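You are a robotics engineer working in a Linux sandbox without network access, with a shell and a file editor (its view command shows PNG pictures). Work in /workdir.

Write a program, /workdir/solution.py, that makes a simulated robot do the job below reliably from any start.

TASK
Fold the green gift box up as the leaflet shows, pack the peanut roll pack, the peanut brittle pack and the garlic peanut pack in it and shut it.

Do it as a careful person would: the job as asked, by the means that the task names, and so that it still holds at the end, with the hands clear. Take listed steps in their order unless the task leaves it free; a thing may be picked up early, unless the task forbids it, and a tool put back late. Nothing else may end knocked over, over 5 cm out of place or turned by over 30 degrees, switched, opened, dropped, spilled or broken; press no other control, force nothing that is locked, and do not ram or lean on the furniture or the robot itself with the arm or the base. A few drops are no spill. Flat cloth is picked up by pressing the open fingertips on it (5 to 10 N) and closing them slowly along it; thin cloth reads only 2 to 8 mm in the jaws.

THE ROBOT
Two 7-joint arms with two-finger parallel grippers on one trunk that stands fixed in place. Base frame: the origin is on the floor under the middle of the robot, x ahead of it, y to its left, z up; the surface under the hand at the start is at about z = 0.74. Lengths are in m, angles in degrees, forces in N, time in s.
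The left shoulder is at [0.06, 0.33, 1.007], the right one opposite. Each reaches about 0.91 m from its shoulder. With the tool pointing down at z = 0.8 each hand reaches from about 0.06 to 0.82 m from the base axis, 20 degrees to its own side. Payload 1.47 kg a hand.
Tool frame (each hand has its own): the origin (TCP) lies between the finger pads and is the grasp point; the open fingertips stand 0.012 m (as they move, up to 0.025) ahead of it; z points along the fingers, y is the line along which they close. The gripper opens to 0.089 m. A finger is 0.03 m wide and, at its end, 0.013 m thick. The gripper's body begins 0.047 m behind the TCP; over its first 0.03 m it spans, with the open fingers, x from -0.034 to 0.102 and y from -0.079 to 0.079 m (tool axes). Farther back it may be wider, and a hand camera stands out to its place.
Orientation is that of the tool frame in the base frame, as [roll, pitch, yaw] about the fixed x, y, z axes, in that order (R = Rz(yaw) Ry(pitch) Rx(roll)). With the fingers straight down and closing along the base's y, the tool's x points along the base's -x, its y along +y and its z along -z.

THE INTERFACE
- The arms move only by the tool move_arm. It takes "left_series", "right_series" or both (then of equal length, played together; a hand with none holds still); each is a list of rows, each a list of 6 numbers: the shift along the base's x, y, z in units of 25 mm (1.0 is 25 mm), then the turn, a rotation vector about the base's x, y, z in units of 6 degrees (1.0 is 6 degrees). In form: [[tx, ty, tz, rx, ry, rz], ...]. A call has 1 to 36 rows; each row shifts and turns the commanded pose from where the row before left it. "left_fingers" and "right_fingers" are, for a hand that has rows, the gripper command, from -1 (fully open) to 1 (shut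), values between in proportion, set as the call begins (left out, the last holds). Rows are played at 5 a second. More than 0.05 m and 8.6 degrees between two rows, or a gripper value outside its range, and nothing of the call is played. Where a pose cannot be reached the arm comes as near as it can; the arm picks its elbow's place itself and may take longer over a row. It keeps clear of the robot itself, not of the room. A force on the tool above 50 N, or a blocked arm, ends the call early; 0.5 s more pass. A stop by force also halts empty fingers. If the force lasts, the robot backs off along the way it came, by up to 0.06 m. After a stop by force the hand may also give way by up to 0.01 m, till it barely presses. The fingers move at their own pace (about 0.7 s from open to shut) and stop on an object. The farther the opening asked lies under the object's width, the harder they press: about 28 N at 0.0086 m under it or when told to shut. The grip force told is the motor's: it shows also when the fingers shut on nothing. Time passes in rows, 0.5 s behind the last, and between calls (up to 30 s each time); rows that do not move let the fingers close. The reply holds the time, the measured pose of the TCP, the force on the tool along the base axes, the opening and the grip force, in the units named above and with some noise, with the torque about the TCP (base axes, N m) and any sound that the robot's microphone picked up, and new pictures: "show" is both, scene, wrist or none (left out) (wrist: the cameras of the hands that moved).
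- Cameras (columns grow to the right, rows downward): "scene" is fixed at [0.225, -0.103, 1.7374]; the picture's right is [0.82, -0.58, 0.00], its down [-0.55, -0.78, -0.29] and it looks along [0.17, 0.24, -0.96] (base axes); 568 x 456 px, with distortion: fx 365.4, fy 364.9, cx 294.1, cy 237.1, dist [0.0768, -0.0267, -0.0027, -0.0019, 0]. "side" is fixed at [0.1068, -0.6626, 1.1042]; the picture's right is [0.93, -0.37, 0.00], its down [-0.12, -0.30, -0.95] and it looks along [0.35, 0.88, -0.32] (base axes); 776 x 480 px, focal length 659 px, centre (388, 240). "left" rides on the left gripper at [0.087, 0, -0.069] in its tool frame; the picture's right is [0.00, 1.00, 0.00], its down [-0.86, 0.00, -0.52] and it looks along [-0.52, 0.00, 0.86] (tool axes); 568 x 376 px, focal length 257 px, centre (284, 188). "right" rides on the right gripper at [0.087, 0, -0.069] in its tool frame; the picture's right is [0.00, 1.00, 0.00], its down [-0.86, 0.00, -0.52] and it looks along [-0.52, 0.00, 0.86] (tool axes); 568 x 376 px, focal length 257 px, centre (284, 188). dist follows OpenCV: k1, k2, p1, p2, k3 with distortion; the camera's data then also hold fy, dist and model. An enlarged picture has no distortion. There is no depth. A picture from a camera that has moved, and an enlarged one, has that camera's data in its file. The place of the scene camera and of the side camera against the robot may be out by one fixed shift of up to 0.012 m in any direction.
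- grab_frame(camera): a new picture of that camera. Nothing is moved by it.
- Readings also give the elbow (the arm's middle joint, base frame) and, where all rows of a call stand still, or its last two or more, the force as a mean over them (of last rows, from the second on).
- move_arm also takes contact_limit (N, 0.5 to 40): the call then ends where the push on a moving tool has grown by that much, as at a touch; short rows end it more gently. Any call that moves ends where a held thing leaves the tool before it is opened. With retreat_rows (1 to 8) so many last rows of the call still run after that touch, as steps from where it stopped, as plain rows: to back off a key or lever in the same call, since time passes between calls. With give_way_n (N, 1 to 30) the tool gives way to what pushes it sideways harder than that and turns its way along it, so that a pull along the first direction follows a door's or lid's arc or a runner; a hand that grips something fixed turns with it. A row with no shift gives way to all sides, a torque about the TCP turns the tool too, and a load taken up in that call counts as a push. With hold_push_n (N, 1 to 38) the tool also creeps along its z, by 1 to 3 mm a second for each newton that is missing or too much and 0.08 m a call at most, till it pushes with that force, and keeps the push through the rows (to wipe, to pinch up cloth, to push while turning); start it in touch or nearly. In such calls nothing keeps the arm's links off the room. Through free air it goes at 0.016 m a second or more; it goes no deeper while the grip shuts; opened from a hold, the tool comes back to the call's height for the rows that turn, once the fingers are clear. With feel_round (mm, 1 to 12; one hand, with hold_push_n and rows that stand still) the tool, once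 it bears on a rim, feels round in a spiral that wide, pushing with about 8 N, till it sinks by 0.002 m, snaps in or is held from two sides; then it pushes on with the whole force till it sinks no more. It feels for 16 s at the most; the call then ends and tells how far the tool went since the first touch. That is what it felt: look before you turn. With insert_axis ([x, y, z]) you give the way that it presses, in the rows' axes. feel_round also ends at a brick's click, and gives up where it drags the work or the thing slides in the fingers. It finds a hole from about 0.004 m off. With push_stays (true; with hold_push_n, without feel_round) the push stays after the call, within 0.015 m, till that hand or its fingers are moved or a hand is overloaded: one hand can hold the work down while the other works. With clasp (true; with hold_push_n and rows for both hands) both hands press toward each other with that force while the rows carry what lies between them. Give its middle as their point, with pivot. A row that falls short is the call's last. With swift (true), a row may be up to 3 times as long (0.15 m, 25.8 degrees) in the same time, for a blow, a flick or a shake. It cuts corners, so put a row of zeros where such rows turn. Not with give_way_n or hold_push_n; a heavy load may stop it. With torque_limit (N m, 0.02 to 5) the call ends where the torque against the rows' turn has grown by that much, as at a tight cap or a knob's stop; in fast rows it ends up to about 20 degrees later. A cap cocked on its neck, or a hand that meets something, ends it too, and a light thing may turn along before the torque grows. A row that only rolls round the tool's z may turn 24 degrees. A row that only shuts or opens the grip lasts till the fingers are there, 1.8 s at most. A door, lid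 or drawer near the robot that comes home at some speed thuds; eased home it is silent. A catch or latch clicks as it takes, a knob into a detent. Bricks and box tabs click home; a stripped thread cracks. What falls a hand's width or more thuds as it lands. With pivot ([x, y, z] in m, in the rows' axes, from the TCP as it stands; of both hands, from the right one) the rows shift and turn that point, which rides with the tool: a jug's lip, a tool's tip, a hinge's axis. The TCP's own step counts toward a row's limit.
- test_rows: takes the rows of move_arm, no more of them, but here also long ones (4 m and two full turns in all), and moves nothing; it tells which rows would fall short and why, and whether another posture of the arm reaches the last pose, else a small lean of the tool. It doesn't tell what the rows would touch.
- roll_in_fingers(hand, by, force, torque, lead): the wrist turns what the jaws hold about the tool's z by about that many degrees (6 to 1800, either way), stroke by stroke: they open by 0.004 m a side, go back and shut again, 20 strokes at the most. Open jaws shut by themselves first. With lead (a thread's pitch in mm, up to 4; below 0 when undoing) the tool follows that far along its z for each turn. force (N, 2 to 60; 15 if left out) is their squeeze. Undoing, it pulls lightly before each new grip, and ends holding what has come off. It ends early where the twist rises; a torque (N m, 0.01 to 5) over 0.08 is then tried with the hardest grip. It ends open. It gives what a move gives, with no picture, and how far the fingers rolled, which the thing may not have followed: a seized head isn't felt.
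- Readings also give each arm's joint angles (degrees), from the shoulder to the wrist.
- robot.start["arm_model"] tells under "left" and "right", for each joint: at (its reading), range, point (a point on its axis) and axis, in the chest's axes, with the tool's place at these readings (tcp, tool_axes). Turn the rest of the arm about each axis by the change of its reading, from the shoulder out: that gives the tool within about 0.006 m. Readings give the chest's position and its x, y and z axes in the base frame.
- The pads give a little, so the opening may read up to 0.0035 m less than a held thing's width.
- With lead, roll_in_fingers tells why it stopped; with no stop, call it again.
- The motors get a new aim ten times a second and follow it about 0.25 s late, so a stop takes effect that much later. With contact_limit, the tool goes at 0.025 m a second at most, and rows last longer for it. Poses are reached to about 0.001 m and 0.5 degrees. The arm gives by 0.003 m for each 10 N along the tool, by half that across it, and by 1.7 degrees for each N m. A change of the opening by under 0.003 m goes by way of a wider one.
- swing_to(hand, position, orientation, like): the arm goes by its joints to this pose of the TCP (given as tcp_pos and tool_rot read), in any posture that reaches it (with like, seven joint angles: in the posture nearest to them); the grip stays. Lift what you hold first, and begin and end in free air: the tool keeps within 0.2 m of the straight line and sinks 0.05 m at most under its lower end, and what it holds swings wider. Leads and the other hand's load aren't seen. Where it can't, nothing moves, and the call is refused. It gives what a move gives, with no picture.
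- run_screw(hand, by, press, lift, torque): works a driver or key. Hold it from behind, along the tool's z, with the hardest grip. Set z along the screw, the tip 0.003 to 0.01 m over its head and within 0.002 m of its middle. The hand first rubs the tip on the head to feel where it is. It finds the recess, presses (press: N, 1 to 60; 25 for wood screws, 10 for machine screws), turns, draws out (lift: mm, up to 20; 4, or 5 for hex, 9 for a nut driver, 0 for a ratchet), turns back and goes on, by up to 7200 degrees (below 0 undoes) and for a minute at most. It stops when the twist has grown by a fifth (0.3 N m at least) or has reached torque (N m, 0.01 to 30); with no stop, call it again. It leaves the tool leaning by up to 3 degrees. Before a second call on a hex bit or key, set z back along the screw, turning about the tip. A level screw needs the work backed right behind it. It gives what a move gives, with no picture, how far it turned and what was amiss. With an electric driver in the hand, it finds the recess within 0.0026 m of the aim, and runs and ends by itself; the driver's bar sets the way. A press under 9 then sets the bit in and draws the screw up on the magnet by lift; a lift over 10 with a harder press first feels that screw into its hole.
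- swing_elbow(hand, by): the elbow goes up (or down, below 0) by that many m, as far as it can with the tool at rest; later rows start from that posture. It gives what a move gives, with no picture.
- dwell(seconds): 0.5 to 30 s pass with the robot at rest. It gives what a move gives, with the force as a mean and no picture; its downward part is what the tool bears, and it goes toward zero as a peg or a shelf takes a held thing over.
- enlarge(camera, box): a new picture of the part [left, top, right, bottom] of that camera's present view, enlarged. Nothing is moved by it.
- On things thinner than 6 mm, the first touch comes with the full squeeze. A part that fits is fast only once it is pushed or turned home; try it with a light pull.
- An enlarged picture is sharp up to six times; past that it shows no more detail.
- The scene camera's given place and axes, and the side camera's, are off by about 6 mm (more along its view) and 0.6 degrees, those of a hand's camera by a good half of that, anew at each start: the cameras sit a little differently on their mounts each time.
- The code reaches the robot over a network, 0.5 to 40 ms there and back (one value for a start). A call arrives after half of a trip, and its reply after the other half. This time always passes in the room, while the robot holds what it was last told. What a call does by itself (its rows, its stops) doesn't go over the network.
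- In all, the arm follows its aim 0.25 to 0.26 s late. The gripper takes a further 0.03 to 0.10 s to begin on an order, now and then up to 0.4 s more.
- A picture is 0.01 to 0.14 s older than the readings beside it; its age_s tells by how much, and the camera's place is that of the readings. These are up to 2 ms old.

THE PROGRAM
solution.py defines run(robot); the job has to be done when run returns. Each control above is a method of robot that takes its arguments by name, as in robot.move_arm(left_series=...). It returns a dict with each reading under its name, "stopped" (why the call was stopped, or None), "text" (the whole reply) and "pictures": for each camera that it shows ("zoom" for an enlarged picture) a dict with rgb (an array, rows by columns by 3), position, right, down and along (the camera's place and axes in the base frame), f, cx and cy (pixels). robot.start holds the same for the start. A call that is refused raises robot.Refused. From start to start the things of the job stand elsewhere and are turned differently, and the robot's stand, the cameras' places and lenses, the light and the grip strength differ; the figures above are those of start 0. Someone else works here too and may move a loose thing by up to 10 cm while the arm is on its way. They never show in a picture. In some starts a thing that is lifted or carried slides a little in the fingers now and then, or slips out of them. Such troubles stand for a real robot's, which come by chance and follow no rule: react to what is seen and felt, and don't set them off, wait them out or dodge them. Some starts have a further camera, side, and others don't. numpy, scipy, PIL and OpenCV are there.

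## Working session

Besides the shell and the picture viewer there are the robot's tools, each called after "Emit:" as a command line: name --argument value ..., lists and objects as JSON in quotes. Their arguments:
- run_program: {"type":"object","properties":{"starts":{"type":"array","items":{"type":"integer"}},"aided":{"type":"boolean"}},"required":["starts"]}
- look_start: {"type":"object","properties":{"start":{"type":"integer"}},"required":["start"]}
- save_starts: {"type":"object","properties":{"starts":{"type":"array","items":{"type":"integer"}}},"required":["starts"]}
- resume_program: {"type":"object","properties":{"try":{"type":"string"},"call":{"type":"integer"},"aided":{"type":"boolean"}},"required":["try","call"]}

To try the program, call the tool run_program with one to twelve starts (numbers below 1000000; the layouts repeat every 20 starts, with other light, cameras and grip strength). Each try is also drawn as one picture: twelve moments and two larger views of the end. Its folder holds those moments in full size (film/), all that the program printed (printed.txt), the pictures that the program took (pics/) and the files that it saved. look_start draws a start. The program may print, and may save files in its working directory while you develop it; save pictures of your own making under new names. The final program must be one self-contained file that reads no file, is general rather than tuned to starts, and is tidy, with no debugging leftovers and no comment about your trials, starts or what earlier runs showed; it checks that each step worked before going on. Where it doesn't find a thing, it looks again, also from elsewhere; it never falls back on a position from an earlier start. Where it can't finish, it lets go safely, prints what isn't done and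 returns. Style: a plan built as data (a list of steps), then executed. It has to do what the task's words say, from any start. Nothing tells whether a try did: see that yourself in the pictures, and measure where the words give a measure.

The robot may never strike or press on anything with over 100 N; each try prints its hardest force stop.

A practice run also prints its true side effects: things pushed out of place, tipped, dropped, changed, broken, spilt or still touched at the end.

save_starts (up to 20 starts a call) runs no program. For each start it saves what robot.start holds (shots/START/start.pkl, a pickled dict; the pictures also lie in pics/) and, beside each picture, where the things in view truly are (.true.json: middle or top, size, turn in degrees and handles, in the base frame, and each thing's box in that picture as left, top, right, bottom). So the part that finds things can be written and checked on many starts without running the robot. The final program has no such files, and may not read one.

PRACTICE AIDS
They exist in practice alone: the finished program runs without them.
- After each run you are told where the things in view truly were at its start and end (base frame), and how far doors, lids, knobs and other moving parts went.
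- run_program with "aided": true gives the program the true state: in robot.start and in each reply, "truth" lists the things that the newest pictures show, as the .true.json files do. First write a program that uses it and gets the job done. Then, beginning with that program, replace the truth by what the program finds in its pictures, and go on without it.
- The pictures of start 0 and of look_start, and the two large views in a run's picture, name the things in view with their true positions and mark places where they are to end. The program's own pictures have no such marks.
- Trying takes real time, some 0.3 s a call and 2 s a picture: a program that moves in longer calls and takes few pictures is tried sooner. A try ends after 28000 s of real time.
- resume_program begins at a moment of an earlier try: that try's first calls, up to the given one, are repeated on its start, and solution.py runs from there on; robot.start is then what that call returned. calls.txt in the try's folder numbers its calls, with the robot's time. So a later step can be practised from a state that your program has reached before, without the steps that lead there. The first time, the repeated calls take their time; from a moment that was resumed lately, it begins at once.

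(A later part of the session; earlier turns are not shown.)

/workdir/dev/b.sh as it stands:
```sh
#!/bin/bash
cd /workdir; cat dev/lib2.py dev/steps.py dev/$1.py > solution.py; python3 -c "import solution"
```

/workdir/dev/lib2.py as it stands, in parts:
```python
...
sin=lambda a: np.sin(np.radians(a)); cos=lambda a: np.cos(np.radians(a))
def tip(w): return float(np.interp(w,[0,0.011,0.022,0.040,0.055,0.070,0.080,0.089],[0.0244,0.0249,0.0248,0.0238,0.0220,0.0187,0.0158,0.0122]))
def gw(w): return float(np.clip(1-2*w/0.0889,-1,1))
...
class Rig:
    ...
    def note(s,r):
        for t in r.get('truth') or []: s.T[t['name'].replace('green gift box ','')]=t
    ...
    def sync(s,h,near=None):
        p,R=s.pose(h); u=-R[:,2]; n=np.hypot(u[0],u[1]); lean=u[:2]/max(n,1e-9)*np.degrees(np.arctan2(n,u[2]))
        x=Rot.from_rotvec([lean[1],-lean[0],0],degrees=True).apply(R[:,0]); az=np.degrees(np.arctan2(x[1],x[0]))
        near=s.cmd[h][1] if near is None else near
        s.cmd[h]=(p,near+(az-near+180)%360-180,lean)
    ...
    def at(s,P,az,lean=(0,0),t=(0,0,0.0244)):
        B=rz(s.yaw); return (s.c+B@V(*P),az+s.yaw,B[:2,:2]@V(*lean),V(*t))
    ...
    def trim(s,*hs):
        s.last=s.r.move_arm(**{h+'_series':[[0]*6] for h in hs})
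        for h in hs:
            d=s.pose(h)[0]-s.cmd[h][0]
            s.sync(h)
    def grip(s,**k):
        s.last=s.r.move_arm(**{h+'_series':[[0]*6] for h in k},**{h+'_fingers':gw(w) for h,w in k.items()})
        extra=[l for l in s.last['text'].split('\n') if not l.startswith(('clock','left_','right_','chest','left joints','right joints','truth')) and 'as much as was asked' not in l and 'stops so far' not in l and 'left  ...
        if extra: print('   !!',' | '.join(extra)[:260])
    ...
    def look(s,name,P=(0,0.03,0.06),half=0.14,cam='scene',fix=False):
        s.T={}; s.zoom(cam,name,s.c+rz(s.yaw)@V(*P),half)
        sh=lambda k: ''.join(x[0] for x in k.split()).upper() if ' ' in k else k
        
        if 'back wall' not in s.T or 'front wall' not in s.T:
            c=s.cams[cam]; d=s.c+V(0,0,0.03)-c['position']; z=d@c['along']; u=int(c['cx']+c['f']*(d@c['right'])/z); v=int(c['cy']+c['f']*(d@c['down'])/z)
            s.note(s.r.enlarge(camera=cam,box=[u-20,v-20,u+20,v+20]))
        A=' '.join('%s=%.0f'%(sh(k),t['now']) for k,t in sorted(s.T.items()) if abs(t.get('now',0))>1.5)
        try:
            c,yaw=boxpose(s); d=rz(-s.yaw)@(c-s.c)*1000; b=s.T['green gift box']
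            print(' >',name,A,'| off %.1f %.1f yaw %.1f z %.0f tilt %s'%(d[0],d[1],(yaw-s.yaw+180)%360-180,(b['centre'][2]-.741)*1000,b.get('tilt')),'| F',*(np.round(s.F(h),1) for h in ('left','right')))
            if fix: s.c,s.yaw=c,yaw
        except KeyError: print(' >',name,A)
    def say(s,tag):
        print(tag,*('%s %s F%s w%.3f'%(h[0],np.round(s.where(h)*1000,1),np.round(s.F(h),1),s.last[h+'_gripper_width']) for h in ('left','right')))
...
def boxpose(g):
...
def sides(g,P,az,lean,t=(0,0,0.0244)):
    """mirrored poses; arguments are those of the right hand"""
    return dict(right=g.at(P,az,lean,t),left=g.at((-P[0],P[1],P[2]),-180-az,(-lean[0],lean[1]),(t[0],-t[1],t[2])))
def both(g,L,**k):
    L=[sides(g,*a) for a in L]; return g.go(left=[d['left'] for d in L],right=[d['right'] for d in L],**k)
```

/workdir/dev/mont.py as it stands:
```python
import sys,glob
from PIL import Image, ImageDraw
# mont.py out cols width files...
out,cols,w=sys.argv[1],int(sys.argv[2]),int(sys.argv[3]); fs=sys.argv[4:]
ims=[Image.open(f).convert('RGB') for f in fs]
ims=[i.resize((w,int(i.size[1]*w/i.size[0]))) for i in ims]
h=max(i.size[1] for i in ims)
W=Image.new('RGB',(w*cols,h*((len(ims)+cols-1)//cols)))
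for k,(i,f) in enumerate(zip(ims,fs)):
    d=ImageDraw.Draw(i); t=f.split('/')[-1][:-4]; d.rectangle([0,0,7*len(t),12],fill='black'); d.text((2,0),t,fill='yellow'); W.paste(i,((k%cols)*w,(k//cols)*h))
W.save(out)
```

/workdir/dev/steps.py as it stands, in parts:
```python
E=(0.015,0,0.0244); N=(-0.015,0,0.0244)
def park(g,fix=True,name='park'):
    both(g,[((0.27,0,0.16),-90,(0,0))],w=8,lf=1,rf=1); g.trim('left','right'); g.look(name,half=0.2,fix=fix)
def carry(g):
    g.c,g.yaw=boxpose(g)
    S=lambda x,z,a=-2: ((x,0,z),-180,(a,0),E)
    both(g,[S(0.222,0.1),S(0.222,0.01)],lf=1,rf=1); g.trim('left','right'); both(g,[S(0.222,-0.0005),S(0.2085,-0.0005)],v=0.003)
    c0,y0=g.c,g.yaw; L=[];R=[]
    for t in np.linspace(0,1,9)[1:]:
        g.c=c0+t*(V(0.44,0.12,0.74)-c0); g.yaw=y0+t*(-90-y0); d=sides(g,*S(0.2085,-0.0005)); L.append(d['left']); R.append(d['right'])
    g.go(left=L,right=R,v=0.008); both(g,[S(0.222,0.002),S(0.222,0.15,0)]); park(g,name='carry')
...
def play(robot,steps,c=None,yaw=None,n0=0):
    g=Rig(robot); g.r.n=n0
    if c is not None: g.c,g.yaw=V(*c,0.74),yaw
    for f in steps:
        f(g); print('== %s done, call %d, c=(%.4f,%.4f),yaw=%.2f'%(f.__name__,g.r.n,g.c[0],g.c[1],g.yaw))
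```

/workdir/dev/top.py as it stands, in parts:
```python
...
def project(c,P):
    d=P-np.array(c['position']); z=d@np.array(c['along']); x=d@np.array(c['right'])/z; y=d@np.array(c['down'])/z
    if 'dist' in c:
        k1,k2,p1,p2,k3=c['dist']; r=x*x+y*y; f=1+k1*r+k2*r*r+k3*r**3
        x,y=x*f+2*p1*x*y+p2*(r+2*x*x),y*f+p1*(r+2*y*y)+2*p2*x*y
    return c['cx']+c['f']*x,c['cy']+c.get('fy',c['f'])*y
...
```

```bash
cd /workdir; python3 - <<'E'
import pickle,numpy as np
s=pickle.load(open('shots/5/start.pkl','rb'))
print(s['arm_model']['right'])
print([k for k in s])
for i in range(20):
    s=pickle.load(open('shots/%d/start.pkl'%i,'rb'))
    print(i,s['left_joint angles'],s['right_joint angles'],s['chest position'],s['left_tcp_pos'],s['right_tcp_pos'])
E
```

```text
{'at': [73.77, -41.82, -41.66, 124.65, -26.34, 89.2, -139.36], 'range': [[-175.0, 175.0], [-116.0, 118.0], [-175.0, 175.0], [-3.0, 181.0], [-175.0, 175.0], [-95.0, 178.0], [-175.0, 175.0]], 'point': [[0.06, -0.33, 0.0], [0.06, -0.33, 0.0], [0.0054, -0.5176, 0.2184], [0.0471, -0.4993, 0.2445], [0.3301, -0.3017, 0.3092], [0.3301, -0.3017, 0.3092], [0.3878, -0.2523, 0.2122]], 'axis': [[0.0, 0.0, 1.0], [-0.9602, 0.2795, 0.0], [-0.1864, -0.6402, 0.7452], [-0.579, 0.6844, 0.4432], [0.759, 0.651, -0.0139], [-0.6511, 0.759, -0.0005], [0.0005, -0.0003, -1.0]], 'slides': [False, False, False, False, False, False, False], 'tcp': [0.3879, -0.2523, 0.0624], 'tool_axes': [[-1.0, 0.0003, -0.0005], [0.0003, 1.0, -0.0003], [0.0005, -0.0003, -1.0]]}
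['stopped', 'text', 'clock', 'left_tcp_pos', 'left_tool_rot', 'left_ft_force', 'left_torque', 'left_gripper_width', 'left_finger_force', 'left_joint angles', 'left_elbow', 'right_tcp_pos', 'right_tool_rot', 'right_ft_force', 'right_torque', 'right_gripper_width', 'right_finger_force', 'right_joint angles', 'right_elbow', 'chest position', 'chest axes', 'pictures', 'arm_model']
0 [105.3, -33.3, -76.2, 118.1, -33.7, 73.8, -137.8] [83.4, -17.5, -50.4, 117.4, -13.9, 74.4, -141.9] [-0.0, -0.0, 1.007] [0.4913, 0.2093, 0.9788] [0.4403, -0.1423, 1.0303]
1 [40.0, -13.3, -13.4, 114.3, -3.1, 78.7, -152.5] [81.1, -28.9, -48.6, 122.4, -21.7, 78.5, -139.1] [-0.0001, 0.0001, 1.007] [0.4352, 0.1572, 1.0656] [0.4226, -0.1888, 1.0357]
2 [86.5, -46.0, -46.5, 120.1, -31.6, 94.7, -132.5] [26.0, -4.4, 3.9, 117.2, 0.3, 67.3, -150.2] [-0.0001, 0.0001, 1.0072] [0.3949, 0.2417, 1.083] [0.451, -0.1039, 0.9954]
3 [40.2, -12.2, -13.3, 117.2, -2.9, 74.7, -152.1] [75.7, -39.7, -44.4, 126.9, -26.7, 84.4, -138.4] [0.0, 0.0001, 1.007] [0.4376, 0.1506, 1.0418] [0.3967, -0.2381, 1.0455]
4 [28.1, -3.0, 2.8, 116.1, 0.2, 66.9, -149.2] [78.5, -34.6, -45.2, 121.3, -23.9, 85.0, -138.9] [0.0001, -0.0, 1.007] [0.4533, 0.0939, 0.9922] [0.4092, -0.216, 1.0635]
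5 [42.7, -10.7, -14.7, 115.6, -2.8, 74.8, -151.1] [73.8, -41.8, -41.7, 124.6, -26.3, 89.2, -139.4] [0.0001, -0.0001, 1.0072] [0.4413, 0.1394, 1.0423] [0.3878, -0.2524, 1.0694]
6 [102.1, -21.1, -77.1, 117.4, -22.1, 69.1, -145.9] [79.2, -35.3, -47.5, 126.4, -25.7, 80.2, -137.8] [-0.0, 0.0001, 1.0069] [0.4951, 0.1995, 0.9824] [0.41, -0.2149, 1.0304]
7 [38.3, -20.4, -15.7, 123.8, -5.6, 75.9, -155.1] [73.4, -8.4, -55.4, 117.4, -7.5, 67.6, -158.8] [0.0001, -0.0, 1.0071] [0.4163, 0.202, 1.0437] [0.4947, -0.2126, 0.9948]
8 [40.2, -11.8, -13.2, 117.4, -2.8, 74.1, -151.9] [64.2, -26.4, -50.4, 118.3, -20.3, 80.0, -159.3] [0.0, -0.0, 1.007] [0.4385, 0.1477, 1.0381] [0.4606, -0.313, 1.0494]
9 [27.8, -1.5, 3.7, 117.6, 0.1, 63.9, -148.6] [64.8, -25.4, -51.1, 117.9, -19.8, 79.3, -159.6] [0.0, 0.0, 1.0072] [0.4543, 0.088, 0.9733] [0.4646, -0.3104, 1.0471]
10 [39.4, -15.4, -14.4, 121.5, -4.0, 73.5, -153.4] [76.3, -38.8, -44.8, 126.5, -26.4, 83.9, -138.4] [-0.0002, 0.0001, 1.0068] [0.4297, 0.1722, 1.0334] [0.3997, -0.2333, 1.0445]
11 [27.8, -0.7, 5.4, 105.4, 0.1, 75.3, -146.7] [-73.8, -12.1, 54.9, 123.3, 11.0, 64.2, 155.7] [0.0001, 0.0002, 1.007] [0.4577, 0.0687, 1.0418] [0.4786, -0.446, 0.9723]
12 [39.3, -16.8, -14.7, 120.0, -4.3, 76.3, -153.8] [-59.5, 37.3, 87.9, 99.0, -37.7, 81.5, -145.6] [0.0, -0.0, 1.0069] [0.4265, 0.1797, 1.0494] [0.5728, -0.2576, 1.0025]
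13 [28.5, 1.9, 5.5, 113.2, -0.2, 64.9, -145.8] [-85.3, -14.6, 19.9, 128.8, 5.4, 65.1, 111.7] [0.0001, -0.0, 1.007] [0.4586, 0.061, 0.9762] [0.2374, -0.689, 0.9817]
14 [63.2, -35.6, -50.3, 127.6, -27.2, 78.4, -155.3] [5.3, 6.6, 23.3, 105.4, -2.8, 68.6, -150.5] [0.0001, -0.0, 1.0071] [0.4326, 0.3307, 1.0165] [0.5093, -0.097, 0.9932]
15 [27.9, -1.0, 5.2, 105.4, 0.1, 75.5, -146.9] [-64.8, -38.4, 51.9, 125.6, 29.6, 81.7, 155.4] [-0.0, 0.0001, 1.0069] [0.4574, 0.0706, 1.0434] [0.4327, -0.3128, 1.027]
16 [29.0, 2.1, 5.7, 110.4, -0.2, 67.5, -145.2] [-70.2, -14.4, 11.6, 127.7, 3.1, 66.4, 119.8] [-0.0001, -0.0, 1.0072] [0.4597, 0.0545, 0.9911] [0.275, -0.6679, 0.9906]
17 [51.4, -27.3, -39.2, 124.3, -17.2, 78.1, -160.9] [38.9, -6.2, 3.3, 108.0, 0.4, 78.2, -137.9] [0.0001, -0.0, 1.0071] [0.4352, 0.3094, 1.0409] [0.3905, -0.0284, 1.0633]
18 [39.4, -14.1, -14.0, 122.9, -3.6, 70.8, -153.1] [59.2, -26.8, -21.8, 121.5, -9.7, 83.8, -139.3] [0.0, -0.0002, 1.0069] [0.4322, 0.1655, 1.0172] [0.3619, -0.1493, 1.0825]
19 [75.2, -27.2, -62.7, 120.9, -25.1, 73.9, -157.3] [83.4, -17.2, -49.9, 115.3, -13.4, 76.4, -142.0] [-0.0001, -0.0002, 1.007] [0.481, 0.3171, 1.0045] [0.441, -0.1403, 1.0426]
```

```bash
cd /workdir; python3 - <<'E'
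s=open('dev/steps.py').read()
s=s.replace('''def park(g,fix=True,name='park'):
    both(g,[((0.27,0,0.16),-90,(0,0))],w=8,lf=1,rf=1)''','''def home(g):
    for h,s in (('left',1),('right',-1)):
        az=-150 if s>0 else -210
        g.last=g.r.swing_to(hand=h,position=[0.42,s*0.28,1.0],orientation=[180,0,(az+180)%360-180],like=[-70,25,85,115,-25,80,-130]); g.sync(h,az)
def park(g,fix=True,name='park'):
    both(g,[((0.25,0,0.16),-120,(0,0))],w=8,lf=1,rf=1)''')
s=s.replace("g.c[0],g.c[1],g.yaw))","g.c[0],g.c[1],g.yaw),*(np.round(g.last[h+'_joint angles']).astype(int) for h in ('left','right')))")
s=s.replace("    g.c,g.yaw=boxpose(g)\n","    g.c,g.yaw=boxpose(g); home(g)\n")
open('dev/steps.py','w').write(s)
E
dev/b.sh g1
```

```text
(no output)
```

Emit:
run_program --starts '[5]' --aided true

```text
start 5: the program ran to its end; ended at 260 s after 142 calls; force stops 0; side effects: gb right side is still touched; gb right inner is still touched; gb left side is still touched; gb left inner is still touched; picture: runs/027_start5/film.png
truly, at the start (base frame, m): green gift box middle [0.468, 0.118, 0.741], turned -73.0 degrees; peanut roll pack middle [0.457, -0.369, 0.754], turned -22.0 degrees; green gift box inside top [0.472, 0.119, 0.742], turned -73.0 degrees; peanut brittle pack middle [0.491, -0.294, 0.754], turned -25.0 degrees; garlic peanut pack middle [0.524, -0.219, 0.754], turned -28.0 degrees; green gift box front wall middle [0.39, 0.095, 0.741], turned to 0.0 degrees (shut 90.0, open 0.0); green gift box left outer wall middle [0.433, 0.235, 0.741], turned to -0.0 degrees (shut 90.0, open 0.0); green gift box back wall middle [0.547, 0.141, 0.741], turned to -0.0 degrees (shut 90.0, open 0.0); green gift box left front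 ear middle [0.358, 0.205, 0.741], turned to -0.0 degrees (shut 90.0, open 0.0); green gift box left wall top middle [0.424, 0.265, 0.741], turned to 0.0 degrees (shut 90.0, open 0.0); green gift box left back ear middle [0.512, 0.251, 0.741], turned to 0.0 degrees (shut 90.0, open 0.0); green gift box right outer wall middle [0.503, 0.001, 0.741], turned to -0.0 degrees (shut 90.0, open 0.0); green gift box right front ear middle [0.423, -0.014, 0.741], turned to -0.0 degrees (shut 90.0, open 0.0); green gift box left inner wall middle [0.416, 0.294, 0.741], turned to 0.0 degrees (shut 90.0, open 0.0); snack tray middle [0.491, -0.294, 0.746], turned -24.0 degrees; green gift box right back ear middle [0.577, 0.031, 0.741], turned to 0.0 degrees (shut 90.0, open 0.0)
truly, at the end (base frame, m): green gift box middle [0.436, 0.13, 0.741], turned -90.0 degrees; peanut roll pack middle [0.457, -0.369, 0.754], turned -22.0 degrees; green gift box inside top [0.44, 0.13, 0.742], turned -90.0 degrees; peanut brittle pack middle [0.491, -0.294, 0.754], turned -25.0 degrees; garlic peanut pack middle [0.524, -0.219, 0.754], turned -28.0 degrees; green gift box left inner wall middle [0.436, 0.203, 0.781], turned to 112.6 degrees (shut 90.0, open 0.0); green gift box right inner wall middle [0.436, 0.057, 0.781], turned to 112.5 degrees (shut 90.0, open 0.0); green gift box right wall top middle [0.436, 0.038, 0.8], turned to 26.6 degrees (shut 90.0, open 0.0); green gift box left outer wall middle [0.436, 0.223, 0.77], turned to 89.9 degrees (shut 90.0, open 0.0); green gift box left wall top middle [0.436, 0.222, 0.8], turned to 27.7 degrees (shut 90.0, open 0.0); green gift box right outer wall middle [0.436, 0.036, 0.77], turned to 89.9 degrees (shut 90.0, open 0.0);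 green gift box left front ear middle [0.397, 0.221, 0.773], turned to 90.1 degrees (shut 90.0, open 0.0); green gift box right front ear middle [0.398, 0.039, 0.773], turned to 90.0 degrees (shut 90.0, open 0.0); green gift box left back ear middle [0.477, 0.221, 0.774], turned to 89.5 degrees (shut 90.0, open 0.0); green gift box right back ear middle [0.477, 0.039, 0.774], turned to 89.5 degrees (shut 90.0, open 0.0); green gift box front wall middle [0.375, 0.13, 0.768], turned to 73.7 degrees (shut 90.0, open 0.0)
truly, parts that move: green gift box front wall turns from 90 (shut) to 0 (open) degrees: 0 at the start, 0 to 148.2 on the way, 73.7 at the end; green gift box left outer wall turns from 90 (shut) to 0 (open) degrees: -0 at the start, -0.1 to 95.2 on the way, 89.9 at the end; green gift box back wall turns from 90 (shut) to 0 (open) degrees: -0 at the start, -0 to 148.9 on the way, 75.6 at the end; green gift box left front ear turns from 90 (shut) to 0 (open) degrees: -0 at the start, -9.5 to 149 on the way, 90.1 at the end; green gift box left wall top turns from 90 (shut) to 0 (open) degrees: 0 at the start, 0 to 32.2 on the way, 27.7 at the end; green gift box left back ear turns from 90 (shut) to 0 (open) degrees: 0 at the start, -10.8 to 147.2 on the way, 89.5 at the end; green gift box right outer wall turns from 90 (shut) to 0 (open) degrees: -0 at the start, -0.1 to 94.1 on the way, 89.9 at the end; green gift box right front ear turns from 90 (shut) to 0 (open) degrees: -0 at the start, -9.5 to 148.2 on the way, 90 at the end
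 earsR done, call 101, c=(0.4365,0.1291),yaw=-89.47 [-104   56  112  135  -52   80 -115] [-61  39 101 126 -42  68 -90]
 > prebend LBE=74 LFE=75 LIW=22 RBE=73 RFE=74 RIW=22 | off 0.1 0.1 yaw -0.3 z 0 tilt 0 | F [-0.2  0.2 -0.2] [-0.4 -0.7  0. ]
== prebend done, call 109, c=(0.4366,0.1290),yaw=-89.78 [-91  36  84 144 -56  48 -53] [-32  30  64 131 -43  45 -29]
 > a_ramp LBE=74 LFE=75 LIW=33 RBE=73 RFE=74 RIW=32 | off -0.4 1.4 yaw 0.2 z 0 tilt 0 | F [-8.4 -1.7  5.3] [ 9.9 -1.2  6.1]
 > b_60 LBE=74 LFE=75 LIW=39 LOW=37 LWT=9 RBE=73 RFE=74 RIW=46 ROW=40 RWT=11 | off 2.0 -0.6 yaw -0.2 z 4 tilt 3 | F [-1.  -0.5  0.3] [ 0.6 -0.1  1.5]
 > c_105 LBE=94 LFE=95 LIW=38 LOW=92 LWT=8 RBE=87 RFE=87 RIW=42 ROW=83 RWT=10 | off -4.3 -0.6 yaw -0.2 z 0 tilt 0 | F [-0.8 -0.6  1.6] [0.1 0.2 1.4]
 > d_flat LBE=103 LFE=106 LIW=78 LOW=95 LWT=14 RBE=100 RFE=102 RIW=81 ROW=94 RWT=12 | off -1.0 -0.6 yaw -0.2 z 0 tilt 0 | F [-0.8  0.   0.1] [1.1 0.3 1.5]
 > e_down FW=72 LBE=91 LFE=91 LIW=114 LOW=90 LWT=15 RBE=90 RFE=90 RIW=114 ROW=90 RWT=16 | off -1.0 -0.7 yaw -0.2 z 0 tilt 0 | F [ 1.8 -0.   6.7] [-2.3 -0.9  7.2]
e l [-74.1   0.4  31.6] F[ 1.8 -0.   6.7] w0.046 r [74.1 -0.2 33.2] F[-2.3 -0.9  7.2] w0.046
 > f_low FW=72 LBE=90 LFE=90 LIW=113 LOW=90 LWT=23 RBE=90 RFE=90 RIW=113 ROW=90 RWT=21 | off -1.0 -0.5 yaw -0.2 z 0 tilt 0 | F [-4.2 -1.6 23.1] [ 2.5 -1.7 20.6]
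f l [-72.    1.4  22.2] F[-4.2 -1.6 23.1] w0.050 r [70.6  0.7 24.9] F[ 2.5 -1.7 20.6] w0.049
 > g_30 FW=72 LBE=91 LFE=91 LIW=115 LOW=91 LWT=28 RBE=91 RFE=91 RIW=114 ROW=90 RWT=28 | off -1.0 -0.5 yaw -0.2 z 0 tilt 0 | F [-4.9 -6.1 25.4] [ 6.1 -3.3 22.9]
g l [-78.    1.   23.9] F[-4.9 -6.1 25.4] w0.034 r [76.4 -0.  26.1] F[ 6.1 -3.3 22.9] w0.034
 > g_15 FW=73 LBE=90 LFE=90 LIW=115 LOW=90 LWT=30 RBE=90 RFE=90 RIW=115 ROW=90 RWT=28 | off -1.0 -0.5 yaw -0.2 z 0 tilt 0 | F [11.1 -2.5 18. ] [-12.4   0.6  12.4]
g l [-78.6   1.   23.3] F[11.1 -2.5 18. ] w0.033 r [77.1 -0.1 25.8] F[-12.4   0.6  12.4] w0.033
 > g_00 FW=73 LBE=90 LFE=90 LIW=117 LOW=90 LWT=32 RBE=90 RFE=90 RIW=115 ROW=90 RWT=28 | off -1.0 -0.5 yaw -0.2 z 0 tilt 0 | F [18.9  1.9 10.5] [-19.8   3.1   8.6]
g l [-80.    0.8  21.7] F[18.9  1.9 10.5] w0.030 r [77.6 -0.1 26.1] F[-19.8   3.1   8.6] w0.032
 > h_open FW=74 LBE=90 LFE=90 LIW=113 LOW=90 LWT=28 RBE=90 RFE=90 RIW=112 ROW=90 RWT=27 | off -1.0 -0.5 yaw -0.2 z 0 tilt 0 | F [-5.8 -0.6 15.6] [ 3.9 -2.6 19.6]
== roll done, call 142, c=(0.4366,0.1290),yaw=-89.78 [ -70   52   86  145  -81   54 -105] [-10  49  66 114 -68  55 -89]
```

```bash
cd /workdir; head -14 runs/027_start5/printed.txt | cut -c1-200; cd runs/027_start5; python3 ../../dev/mont.py /workdir/v/m.png 3 460 b_60.png c_105.png d_flat.png e_down.png f_low.png g_00.png
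```

```text
 > carry  | off 0.4 0.3 yaw 0.1 z 0 tilt 0 | F [ 0.2 -0.1  0.5] [0.  0.2 0.2]
== carry done, call 11, c=(0.4403,0.1196),yaw=-89.85 [-103   52  111  135  -49   76 -116] [-64  37 102 127 -40  68 -91]
 > front BW=2 FW=77 | off -1.4 -0.5 yaw -0.3 z 1 tilt 1 | F [ 0.1  0.7 -0.3] [ 0.3 -0.   0.2]
== front done, call 23, c=(0.4399,0.1210),yaw=-90.19 [  -3   77   62   47  -62   77 -141] [  0  45  59 115 -48  52 -94]
 > back1 BW=64 FW=77 TF=8 | off -7.9 0.8 yaw -0.2 z 0 tilt 0 | F [-0.4  1.2  0.2] [ 1.  -1.7 11.5]
 > back  | off -0.5 -4.5 yaw 0.9 z 0 tilt 0 | F [ 0.9 -1.  -1.5] [-0.6 -0.4 -0.1]
== back done, call 55, c=(0.4362,0.1294),yaw=-89.40 [-114   35  114  136  -36   65 -129] [ -10   -5   38  129    4   56 -124]
 > ears_left LBE=74 LFE=75 | off 1.1 0.0 yaw -0.1 z 0 tilt 0 | F [ 0.   0.  -0.5] [-0.3  0.5 -0.3]
== earsL done, call 75, c=(0.4363,0.1283),yaw=-89.45 [-104   56  112  136  -52   79 -115] [ -16   -6   44  129    5   55 -126]
 > ears_right LBE=74 LFE=75 RBE=73 RFE=74 | off -0.7 0.3 yaw -0.0 z 0 tilt 0 | F [ 0.4 -0.9  0.2] [-1.1 -0.1 -0.4]
== earsR done, call 101, c=(0.4365,0.1291),yaw=-89.47 [-104   56  112  135  -52   80 -115] [-61  39 101 126 -42  68 -90]
 > prebend LBE=74 LFE=75 LIW=22 RBE=73 RFE=74 RIW=22 | off 0.1 0.1 yaw -0.3 z 0 tilt 0 | F [-0.2  0.2 -0.2] [-0.4 -0.7  0. ]
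== prebend done, call 109, c=(0.4366,0.1290),yaw=-89.78 [-91  36  84 144 -56  48 -53] [-32  30  64 131 -43  45 -29]
 > a_ramp LBE=74 LFE=75 LIW=33 RBE=73 RFE=74 RIW=32 | off -0.4 1.4 yaw 0.2 z 0 tilt 0 | F [-8.4 -1.7  5.3] [ 9.9 -1.2  6.1]
```

View /workdir/v/m.png

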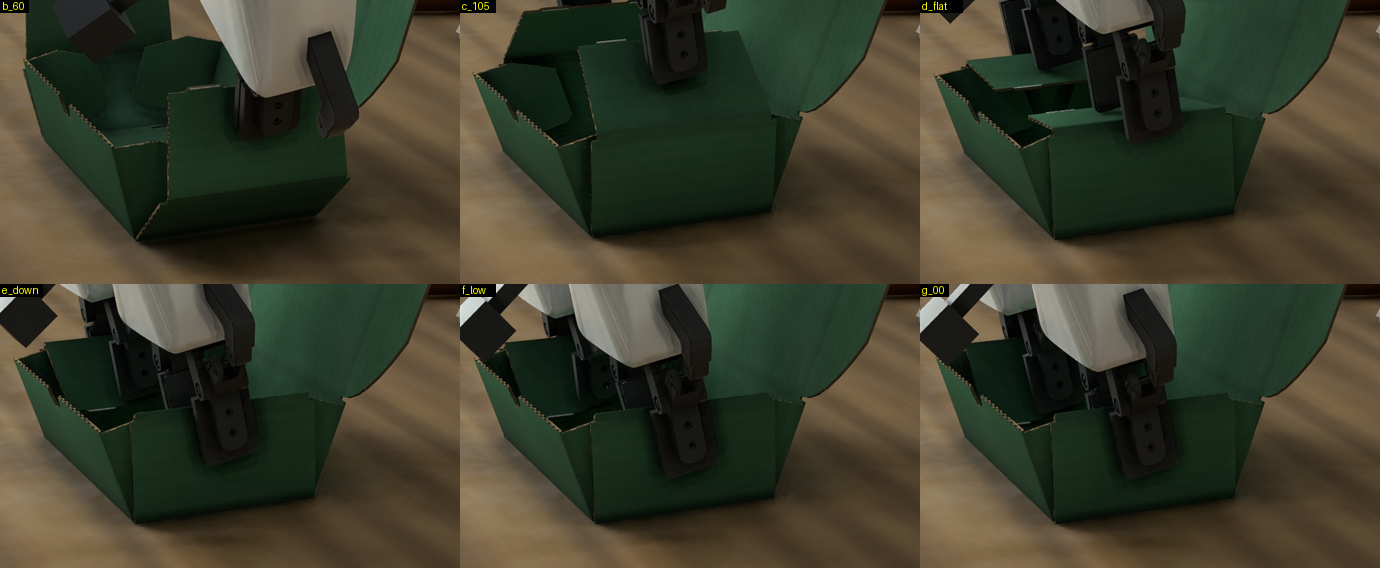

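```bash
cd /workdir; cat dev/top.py | head -40; python3 - <<'E'
import json,glob
for f in glob.glob('shots/5/pics/*.true.json')[:4]:
    d=json.load(open(f))
    for t in d:
        if 'gift box' in t['name'] and ('right' in t['name'] or 'left' not in t['name']): print(f[-20:],{k:v for k,v in t.items() if k in('name','size','pivot','axis','centre')})
E
ls v
```

```text
import pickle, numpy as np, cv2
def project(c,P):
    d=P-np.array(c['position']); z=d@np.array(c['along']); x=d@np.array(c['right'])/z; y=d@np.array(c['down'])/z
    if 'dist' in c:
        k1,k2,p1,p2,k3=c['dist']; r=x*x+y*y; f=1+k1*r+k2*r*r+k3*r**3
        x,y=x*f+2*p1*x*y+p2*(r+2*x*x),y*f+p1*(r+2*y*y)+2*p2*x*y
    return c['cx']+c['f']*x,c['cy']+c.get('fy',c['f'])*y
if __name__=='__main__':
  T=[]
  for s in range(20):
    c=pickle.load(open(f'shots/{s}/start.pkl','rb'))['pictures']['scene']
    X,Y=np.meshgrid(np.arange(1.0,0.05,-0.0028),np.arange(0.7,-0.6,-0.0028),indexing='ij')
    u,v=project(c,np.stack([X,Y,X*0+0.74],-1))
    im=cv2.remap(c['rgb'],u.astype('f4'),v.astype('f4'),cv2.INTER_LINEAR)
    for x in (0.2,0.3,0.4,0.6,0.8): r=int((1-x)/0.0028); im[r,::6]=(0,255,255); cv2.putText(im,str(x),(0,r),0,0.35,(0,255,255))
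    for y in (-0.2,0,0.2,0.4): im[::6,int((0.7-y)/0.0028)]=(0,255,255)
    cv2.putText(im,str(s),(420,25),0,0.8,(255,0,0),2)
    T.append(im)
  cv2.imwrite('v/top.png',np.vstack([np.hstack(T[i*4:i*4+4]) for i in range(5)])[...,::-1])
leaf.png
m.png
scenes0.png
scenes1.png
sides.png
top.pngTraceback (most recent call last):
  File "<stdin>", line 5, in <module>
TypeError: string indices must be integers, not 'str'
```

```bash
cd /workdir; python3 - <<'E'
import json,glob
seen=set()
for f in sorted(glob.glob('shots/*/pics/*.true.json')):
    d=json.load(open(f))
    L=d['things'] if 'things' in d else [v for v in d.values() if isinstance(v,list)][0]
    for t in L:
        if t['name'] not in seen and 'left' not in t['name']:
            seen.add(t['name']); print(t['name'],{k:v for k,v in t.items() if k in('size',)})
E
ls runs/00[2-9]*/ | head -60 | tr '\n' ' '
```

```text
green gift box {'size': [0.186, 0.107, 0.002]}
peanut roll pack {'size': [0.084, 0.04, 0.02]}
green gift box inside {'size': [0.147, 0.081]}
peanut brittle pack {'size': [0.084, 0.04, 0.02]}
garlic peanut pack {'size': [0.084, 0.04, 0.02]}
green gift box front wall {}
green gift box back wall {}
green gift box right outer wall {}
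green gift box right front ear {}
green gift box right wall top {}
green gift box right back ear {}
snack tray {'size': [0.13, 0.27, 0.012]}
green gift box lid {}
green gift box right lid wing {}
green gift box tuck flap {}
large pastry sheet {}
blue pastry board {'size': [0.28, 0.22, 0.016]}
green gift box right inner wall {}
runs/002_start7/: blank.json blank.png calls.txt film film.png leaf.json leaf.png leaf0.json leaf0.png leaf1.json leaf1.png leaf2.json leaf2.png leaf3.json leaf3.png leaf4.json leaf4.png leaf5.json leaf5.png leaf6.json leaf6.png leaf7.json leaf7.png leaf8.json leaf8.png pics printed.txt solution.py  runs/003_start7/: calls.txt f_open.json f_open.png f_open2.json f_open2.png f_open3.json f_open3.png f_shut2.json f_shut2.png f_shut3.json f_shut3.png f_shut4.json f_shut4.png film film.png leftcam.json leftcam.png pics printed.txt solution.py  runs/004_start5/: a_drag.json a_drag.png b0.json b0.png b1.json b1.png b2_03.json 
```

```bash
cd /workdir; cat runs/002_start7/blank.json | cut -c1-600; python3 - <<'E'
import json,numpy as np,cv2,sys
sys.path.insert(0,'dev'); from top import project
c=json.load(open('runs/002_start7/blank.json')); im=cv2.imread('runs/002_start7/blank.png')
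d=json.load(open('shots/7/pics/000_scene.true.json')); L=d['things'] if 'things' in d else [v for v in d.values() if isinstance(v,list)][0]
b=[t for t in L if t['name']=='green gift box'][0]; print(b)
yaw=np.radians(b['turn'] if 'turn' in b else b['yaw'])
s=0.0004
X,Y=np.meshgrid(np.arange(-0.23,0.23,s),np.arange(0.28,-0.125,-s))
P=np.stack([b['centre'][0]+X*np.cos(yaw)-Y*np.sin(yaw),b['centre'][1]+X*np.sin(yaw)+Y*np.cos(yaw),X*0+0.7415],-1)
u,v=project(c,P); o=cv2.remap(im,u.astype('f4'),v.astype('f4'),cv2.INTER_CUBIC)
for x in np.arange(-0.2,0.21,0.05): o[::8,int((x+0.23)/s)]=(0,255,255)
for y in np.arange(-0.1,0.27,0.05): o[int((0.28-y)/s),::8]=(0,255,255)
cv2.imwrite('v/m.png',o)
E
```

```text
{"position": [0.0372, 0.6869, 1.4752], "right": [-0.7241, -0.6897, 0.0], "down": [-0.5, 0.525, -0.6887], "along": [0.475, -0.4987, -0.725], "f": 1148.0, "cx": 245.5, "cy": 129.5, "age_s": 0.114}
{'name': 'green gift box', 'centre': [0.406, 0.18, 0.741], 'size': [0.186, 0.107, 0.002], 'yaw': -23.0, 'tilt': 0, 'foot_top_z': [0.74, 0.742], 'box': [293, 225, 412, 334]}
```

View /workdir/v/m.png

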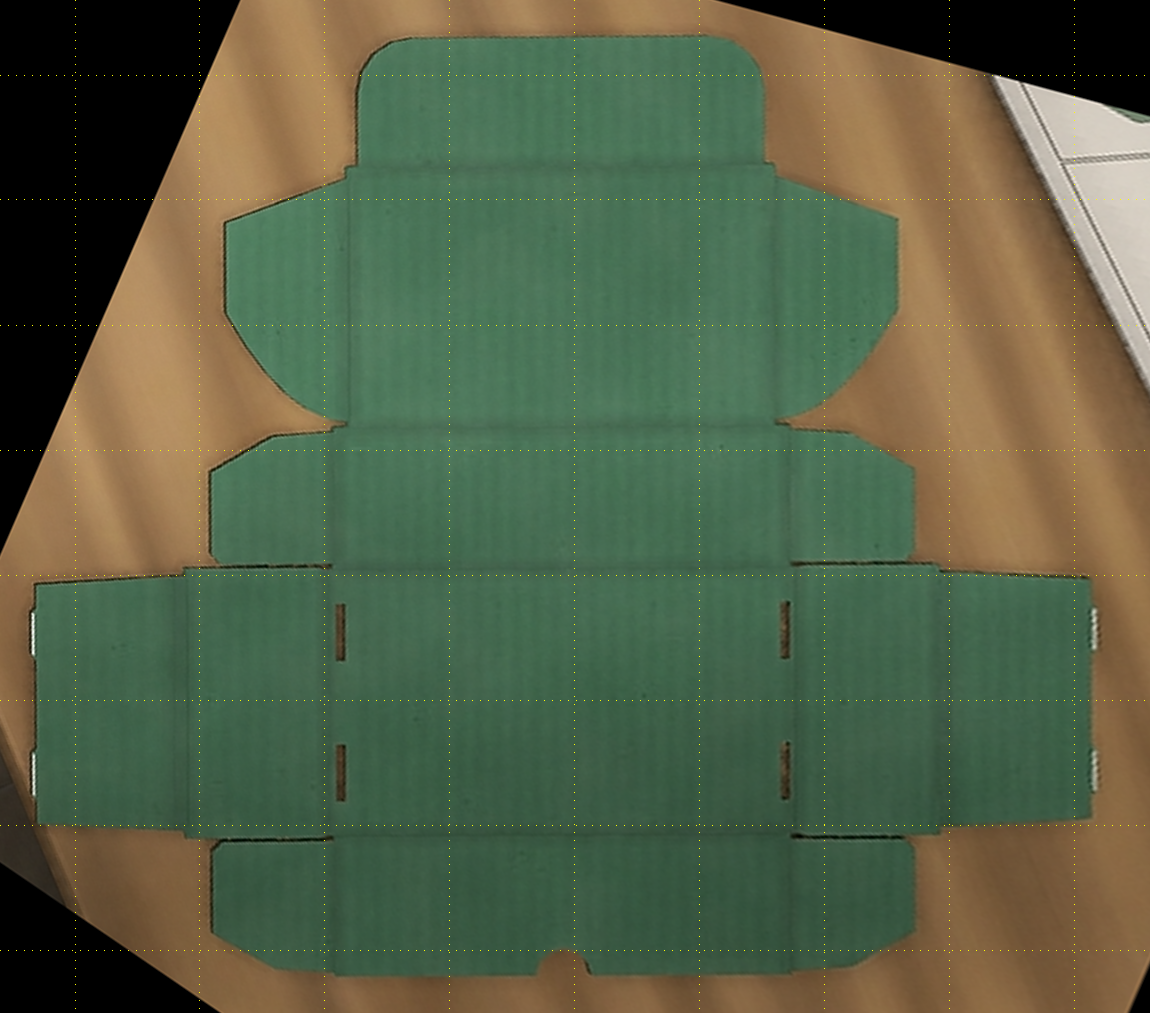

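```bash
cd /workdir
python3 - <<'E'
s=open('/workdir/dev/lib2.py').read()
s=s.replace("""            s.note(s.r.enlarge(camera=cam,box=[u-20,v-20,u+20,v+20]))
""","""            s.note(s.r.enlarge(camera=cam,box=[u-20,v-20,u+20,v+20]))
        if 'back wall' not in s.T or 'front wall' not in s.T:
            for cc in ('left','right'):
                if 'back wall' not in s.T or 'front wall' not in s.T: s.note(s.r.grab_frame(camera=cc))
""")
open('/workdir/dev/lib2.py','w').write(s)
E
cat > dev/g2.py <<'E'
def prebend(g):
    both(g,[((0.224,0,0.1),-180,(-2,0),E),((0.224,0,0.01),-180,(-2,0),E)]); g.trim('left','right')
    both(g,[((0.224,0,-0.001),-180,(-2,0),E),((0.207,0,-0.001),-180,(-2,0),E)],v=0.003)
    edge=lambda th,r: ((0.1527+r*cos(th),0,r*sin(th)-0.001),-180,(-2,0),E)
    both(g,[edge(th,0.055) for th in (5,10,20,30)]+[edge(th,0.056) for th in (45,60)],v=0.004)
    P=lambda x,z,l: ((x,0,z),-180,(l,0),E)
    both(g,[P(0.19,0.04,0),P(0.194,0.022,5),P(0.184,0.022,25)],v=0.005); g.look('p1',(0.12,0,0.04),0.08,'side')
    both(g,[P(0.0933+0.092*cos(a),0.092*sin(a),l) for a,l in ((20,25),(35,25),(50,25),(65,20),(80,15),(95,10))],v=0.008); g.look('p2',(0.12,0,0.04),0.08,'side')
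    both(g,[P(0.0933+0.094*cos(a),0.094*sin(a),l) for a,l in ((80,10),(65,10),(50,10),(40,10))]+[P(0.2,0.08,0)],v=0.012); g.trim('left','right'); g.look('p3',half=0.2,fix=True)
def wipe(g,h):
    s=1 if h=='right' else -1; az=-360 if s>0 else 180; t=(0,0,tip(0.08))
    g.go(**{h:[g.at((s*0.2,0,0.15),az,t=t),g.at((s*0.096,0,0.13),az,t=t),g.at((s*0.096,0,0.066),az,t=t)],h[0]+'f':gw(0.08)},w=8); g.trim(h)
    g.go(**{h:g.at((s*0.096,0,0.0575),az,t=t)},v=0.003); g.look('w0',(s*0.08,0,0.04),0.08,'side')
    for w in (0.073,0.066,0.059,0.052):
        g.grip(**{h:w}); g.say('w')
    g.look('w1',(s*0.08,0,0.04),0.08,'side')
def roll(g,h):
    s=1 if h=='right' else -1
    K=(0,s*0.013,0.02); S=((s*0.09,0,0.05),0.08,'side')
    def go(L,**k): g.go(**{h:[sides(g,*a)[h] for a in L]},**k)
    K=(0,0.013,0.02); f=h[0]+'f'
    arc=lambda a,l: ((0.0933+0.095*cos(a),0,0.001+0.095*sin(a)),-90,(l,-10),K)
    go([((0.2,0,0.09),-90,(15,-10),K),arc(40,20)]); g.trim(h)
    go([arc(60,20),arc(75,20),arc(90,15),arc(105,10)],v=0.008); g.look('c_105',*S)
    w=0.045; T=(0,w/2+0.004,tip(w))
    def I(x,z,l=5): return ((x,0,z),-90,(l,-10),T)
    go([I(0.068,0.088),I(0.06,0.075),I(0.055,0.062)],v=0.005,**{f:gw(w)}); g.look('d_flat',*S)
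    go([I(0.052,0.045,3),I(0.05,0.03,0)],v=0.005); g.look('e_down',*S); g.say('e')
    go([I(0.047,0.02,0)],v=0.005); g.look('f_low',*S); g.say('f')
    for w in (0.03,0.015,0.0):
        go([((0.0948,0,0.02),-90,(0,-10),(0,-max(w,0.006)/2,tip(w)))]*2,v=0.003,**{f:gw(w)}); g.look('g_%02d'%(w*1000),*S); g.say('g')
    go([((0.0948,0,0.02),-90,(0,-10),(0,-0.01,tip(0.04)))]*2,v=0.01,**{f:gw(0.04)}); g.look('h_open',*S)
def wipeL(g): wipe(g,'left')
def rollR(g): roll(g,'right')
def run(robot): play(robot,[prebend,wipeL,rollR],c=(0.4365,0.1291),yaw=-89.47,n0=101)
E
dev/b.sh g2
```

```text
(no output)
```

Emit:
resume_program --try "027_start5" --call 101 --aided true

```text
start 5: the program ran to its end; ended at 270 s after 70 calls; force stops 0; side effects: none; picture: runs/028_start5/film.png
truly, at the start (base frame, m): green gift box middle [0.468, 0.118, 0.741], turned -73.0 degrees; peanut roll pack middle [0.457, -0.369, 0.754], turned -22.0 degrees; green gift box inside top [0.472, 0.119, 0.742], turned -73.0 degrees; peanut brittle pack middle [0.491, -0.294, 0.754], turned -25.0 degrees; garlic peanut pack middle [0.524, -0.219, 0.754], turned -28.0 degrees; green gift box front wall middle [0.39, 0.095, 0.741], turned to 0.0 degrees (shut 90.0, open 0.0); green gift box left outer wall middle [0.433, 0.235, 0.741], turned to -0.0 degrees (shut 90.0, open 0.0); green gift box back wall middle [0.547, 0.141, 0.741], turned to -0.0 degrees (shut 90.0, open 0.0); green gift box left front ear middle [0.358, 0.205, 0.741], turned to -0.0 degrees (shut 90.0, open 0.0); green gift box left wall top middle [0.424, 0.265, 0.741], turned to 0.0 degrees (shut 90.0, open 0.0); green gift box left back ear middle [0.512, 0.251, 0.741], turned to 0.0 degrees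 (shut 90.0, open 0.0); green gift box right outer wall middle [0.503, 0.001, 0.741], turned to -0.0 degrees (shut 90.0, open 0.0); green gift box right front ear middle [0.423, -0.014, 0.741], turned to -0.0 degrees (shut 90.0, open 0.0); green gift box left inner wall middle [0.416, 0.294, 0.741], turned to 0.0 degrees (shut 90.0, open 0.0); snack tray middle [0.491, -0.294, 0.746], turned -24.0 degrees; green gift box right back ear middle [0.577, 0.031, 0.741], turned to 0.0 degrees (shut 90.0, open 0.0)
truly, at the end (base frame, m): green gift box middle [0.537, 0.117, 0.741], turned -90.0 degrees; peanut roll pack middle [0.457, -0.369, 0.754], turned -22.0 degrees; green gift box inside top [0.541, 0.117, 0.742], turned -90.0 degrees; peanut brittle pack middle [0.491, -0.294, 0.754], turned -25.0 degrees; garlic peanut pack middle [0.524, -0.219, 0.754], turned -28.0 degrees; green gift box right outer wall middle [0.538, -0.005, 0.741], turned to 0.0 degrees (shut 90.0, open 0.0); green gift box left outer wall middle [0.536, 0.239, 0.741], turned to -0.0 degrees (shut 90.0, open 0.0); green gift box right wall top middle [0.538, -0.035, 0.741], turned to 0.0 degrees (shut 90.0, open 0.0); green gift box right front ear middle [0.459, 0.002, 0.751], turned to 0.0 degrees (shut 90.0, open 0.0); green gift box left wall top middle [0.536, 0.27, 0.741], turned to 0.3 degrees (shut 90.0, open 0.0); green gift box right back ear middle [0.618, 0.004, 0.742], turned to 0.1 degrees (shut 90.0, open 0.0); green gift box left front ear middle [0.457, 0.231, 0.751], turned to 0.1 degrees (shut 90.0, open 0.0); green gift box right inner wall middle [0.538, -0.066, 0.741], turned to -0.0 degrees (shut 90.0, open 0.0); green gift box left back ear middle [0.616, 0.232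, 0.742], turned to 0.0 degrees (shut 90.0, open 0.0); green gift box left inner wall middle [0.535, 0.301, 0.741], turned to 0.2 degrees (shut 90.0, open 0.0); green gift box front wall middle [0.457, 0.117, 0.751], turned to 20.8 degrees (shut 90.0, open 0.0)
truly, parts that move: green gift box front wall turns from 90 (shut) to 0 (open) degrees: 0 at the start, 0 to 148.4 on the way, 20.8 at the end; green gift box left outer wall turns from 90 (shut) to 0 (open) degrees: -0 at the start, -0 to 0.5 on the way, -0 at the end; green gift box back wall turns from 90 (shut) to 0 (open) degrees: -0 at the start, -0 to 4.5 on the way, 2.8 at the end; green gift box left front ear turns from 90 (shut) to 0 (open) degrees: -0 at the start, -9.6 to 0.1 on the way, 0.1 at the end; green gift box left wall top turns from 90 (shut) to 0 (open) degrees: 0 at the start, -0.5 to 0.3 on the way, 0.3 at the end; green gift box left back ear turns from 90 (shut) to 0 (open) degrees: 0 at the start, 0 to 0.1 on the way, 0 at the end; green gift box right outer wall turns from 90 (shut) to 0 (open) degrees: -0 at the start, -0 to 0.5 on the way, 0 at the end; green gift box right front ear turns from 90 (shut) to 0 (open) degrees: -0 at the start, -9.6 to -0 on the way, 0 at the end
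 > p1 FW=21 | off 12.6 100.3 yaw -0.1 z 0 tilt 0 | F [-0.3  0.5 -0.1] [ 0.2 -0.3 -0.1]
 > p2 FW=21 | off 12.6 100.3 yaw -0.1 z 0 tilt 0 | F [0.1 0.1 0.1] [0.1 0.2 0. ]
 > p3 FW=21 | off 12.6 100.3 yaw -0.1 z 0 tilt 0 | F [ 0.5 -0.  -0.3] [ 0.5  0.1 -0.6]
== prebend done, call 123, c=(0.5369,0.1174),yaw=-89.56 [-100   40   99  143  -50   57  -54] [-40  27  76 128 -36  51 -32]
 > w0 BW=3 FW=21 | off -0.0 -0.1 yaw 0.0 z 0 tilt 0 | F [ 0.4 -0.  -0.3] [-0.2  0.6  0.4]
w l [-96.3  -0.3  49.1] F[0.6 0.4 0.3] w0.073 r [202.4 -99.4  79.9] F[-1.  -0.2  0.5] w0.000
w l [-96.3  -0.3  49.1] F[ 0.2 -0.4  0.6] w0.066 r [202.4 -99.4  79.9] F[-0.3  0.3 -0.8] w0.000
w l [-96.2  -0.3  49.1] F[-0.2  0.7  0.2] w0.059 r [202.4 -99.4  79.9] F[ 0.3 -0.6 -0.7] w0.000
w l [-96.2  -0.3  49.1] F[ 0.5 -0.6 -0.3] w0.052 r [202.4 -99.4  79.9] F[-0.2  0.1  0.5] w0.000
 > w1 BW=3 FW=21 | off -0.0 -0.1 yaw 0.0 z 0 tilt 0 | F [ 0.5 -0.6 -0.3] [-0.2  0.1  0.5]
== wipeL done, call 132, c=(0.5369,0.1174),yaw=-89.56 [-37  27  53 122 -30  45 126] [-40  27  76 128 -36  51 -32]
 > c_105 BW=3 FW=21 | off -0.0 -0.1 yaw 0.0 z 0 tilt 0 | F [-1.1  0.   0.4] [0.3 0.7 0.3]
 > d_flat FW=21 | off 0.0 0.0 yaw 0.0 z 0 tilt 0 | F [ 0.4 -0.8  0.3] [-0.1 -0.7  0.3]
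 > e_down FW=21 | off 0.0 0.0 yaw 0.0 z 0 tilt 0 | F [-0.1 -0.6  0.6] [ 0.1  0.7 -0.3]
e l [-96.3  -0.2  49.1] F[-0.1 -0.6  0.6] w0.052 r [75.6  0.6 29.6] F[ 0.1  0.7 -0.3] w0.045
 > f_low FW=21 | off 0.0 0.0 yaw 0.0 z 0 tilt 0 | F [ 0.4 -0.5  0.3] [-0.6  0.3 -0.3]
f l [-96.2  -0.2  49.1] F[ 0.4 -0.5  0.3] w0.052 r [72.7  0.5 19.3] F[-0.6  0.3 -0.3] w0.045
 > g_30 FW=21 | off 0.0 0.0 yaw 0.0 z 0 tilt 0 | F [-0.5  0.1  0.4] [ 0.3 -0.5  0.1]
g l [-96.3  -0.3  49.1] F[-0.5  0.1  0.4] w0.052 r [78.9 -0.3 20.8] F[ 0.3 -0.5  0.1] w0.030
 > g_15 FW=21 | off 0.0 0.0 yaw 0.0 z 0 tilt 0 | F [-0.2  0.8  0. ] [-0.4 -1.6  0.8]
g l [-96.2  -0.2  49.1] F[-0.2  0.8  0. ] w0.052 r [87.  -0.1 21.3] F[-0.4 -1.6  0.8] w0.015
 > g_00 FW=21 | off 0.0 0.0 yaw 0.0 z 0 tilt 0 | F [-0.1 -0.8  0.4] [-0.4  0.9  0.7]
g l [-96.2  -0.3  49.1] F[-0.1 -0.8  0.4] w0.052 r [91.   0.4 21.1] F[-0.4  0.9  0.7] w0.000
 > h_open FW=21 | off 0.0 0.0 yaw 0.0 z 0 tilt 0 | F [ 0.   0.4 -0.1] [0.4 0.5 0.3]
== rollR done, call 171, c=(0.5369,0.1174),yaw=-89.56 [-37  27  53 122 -30  45 126] [ -10   55   61  101  -67   57 -102]
```

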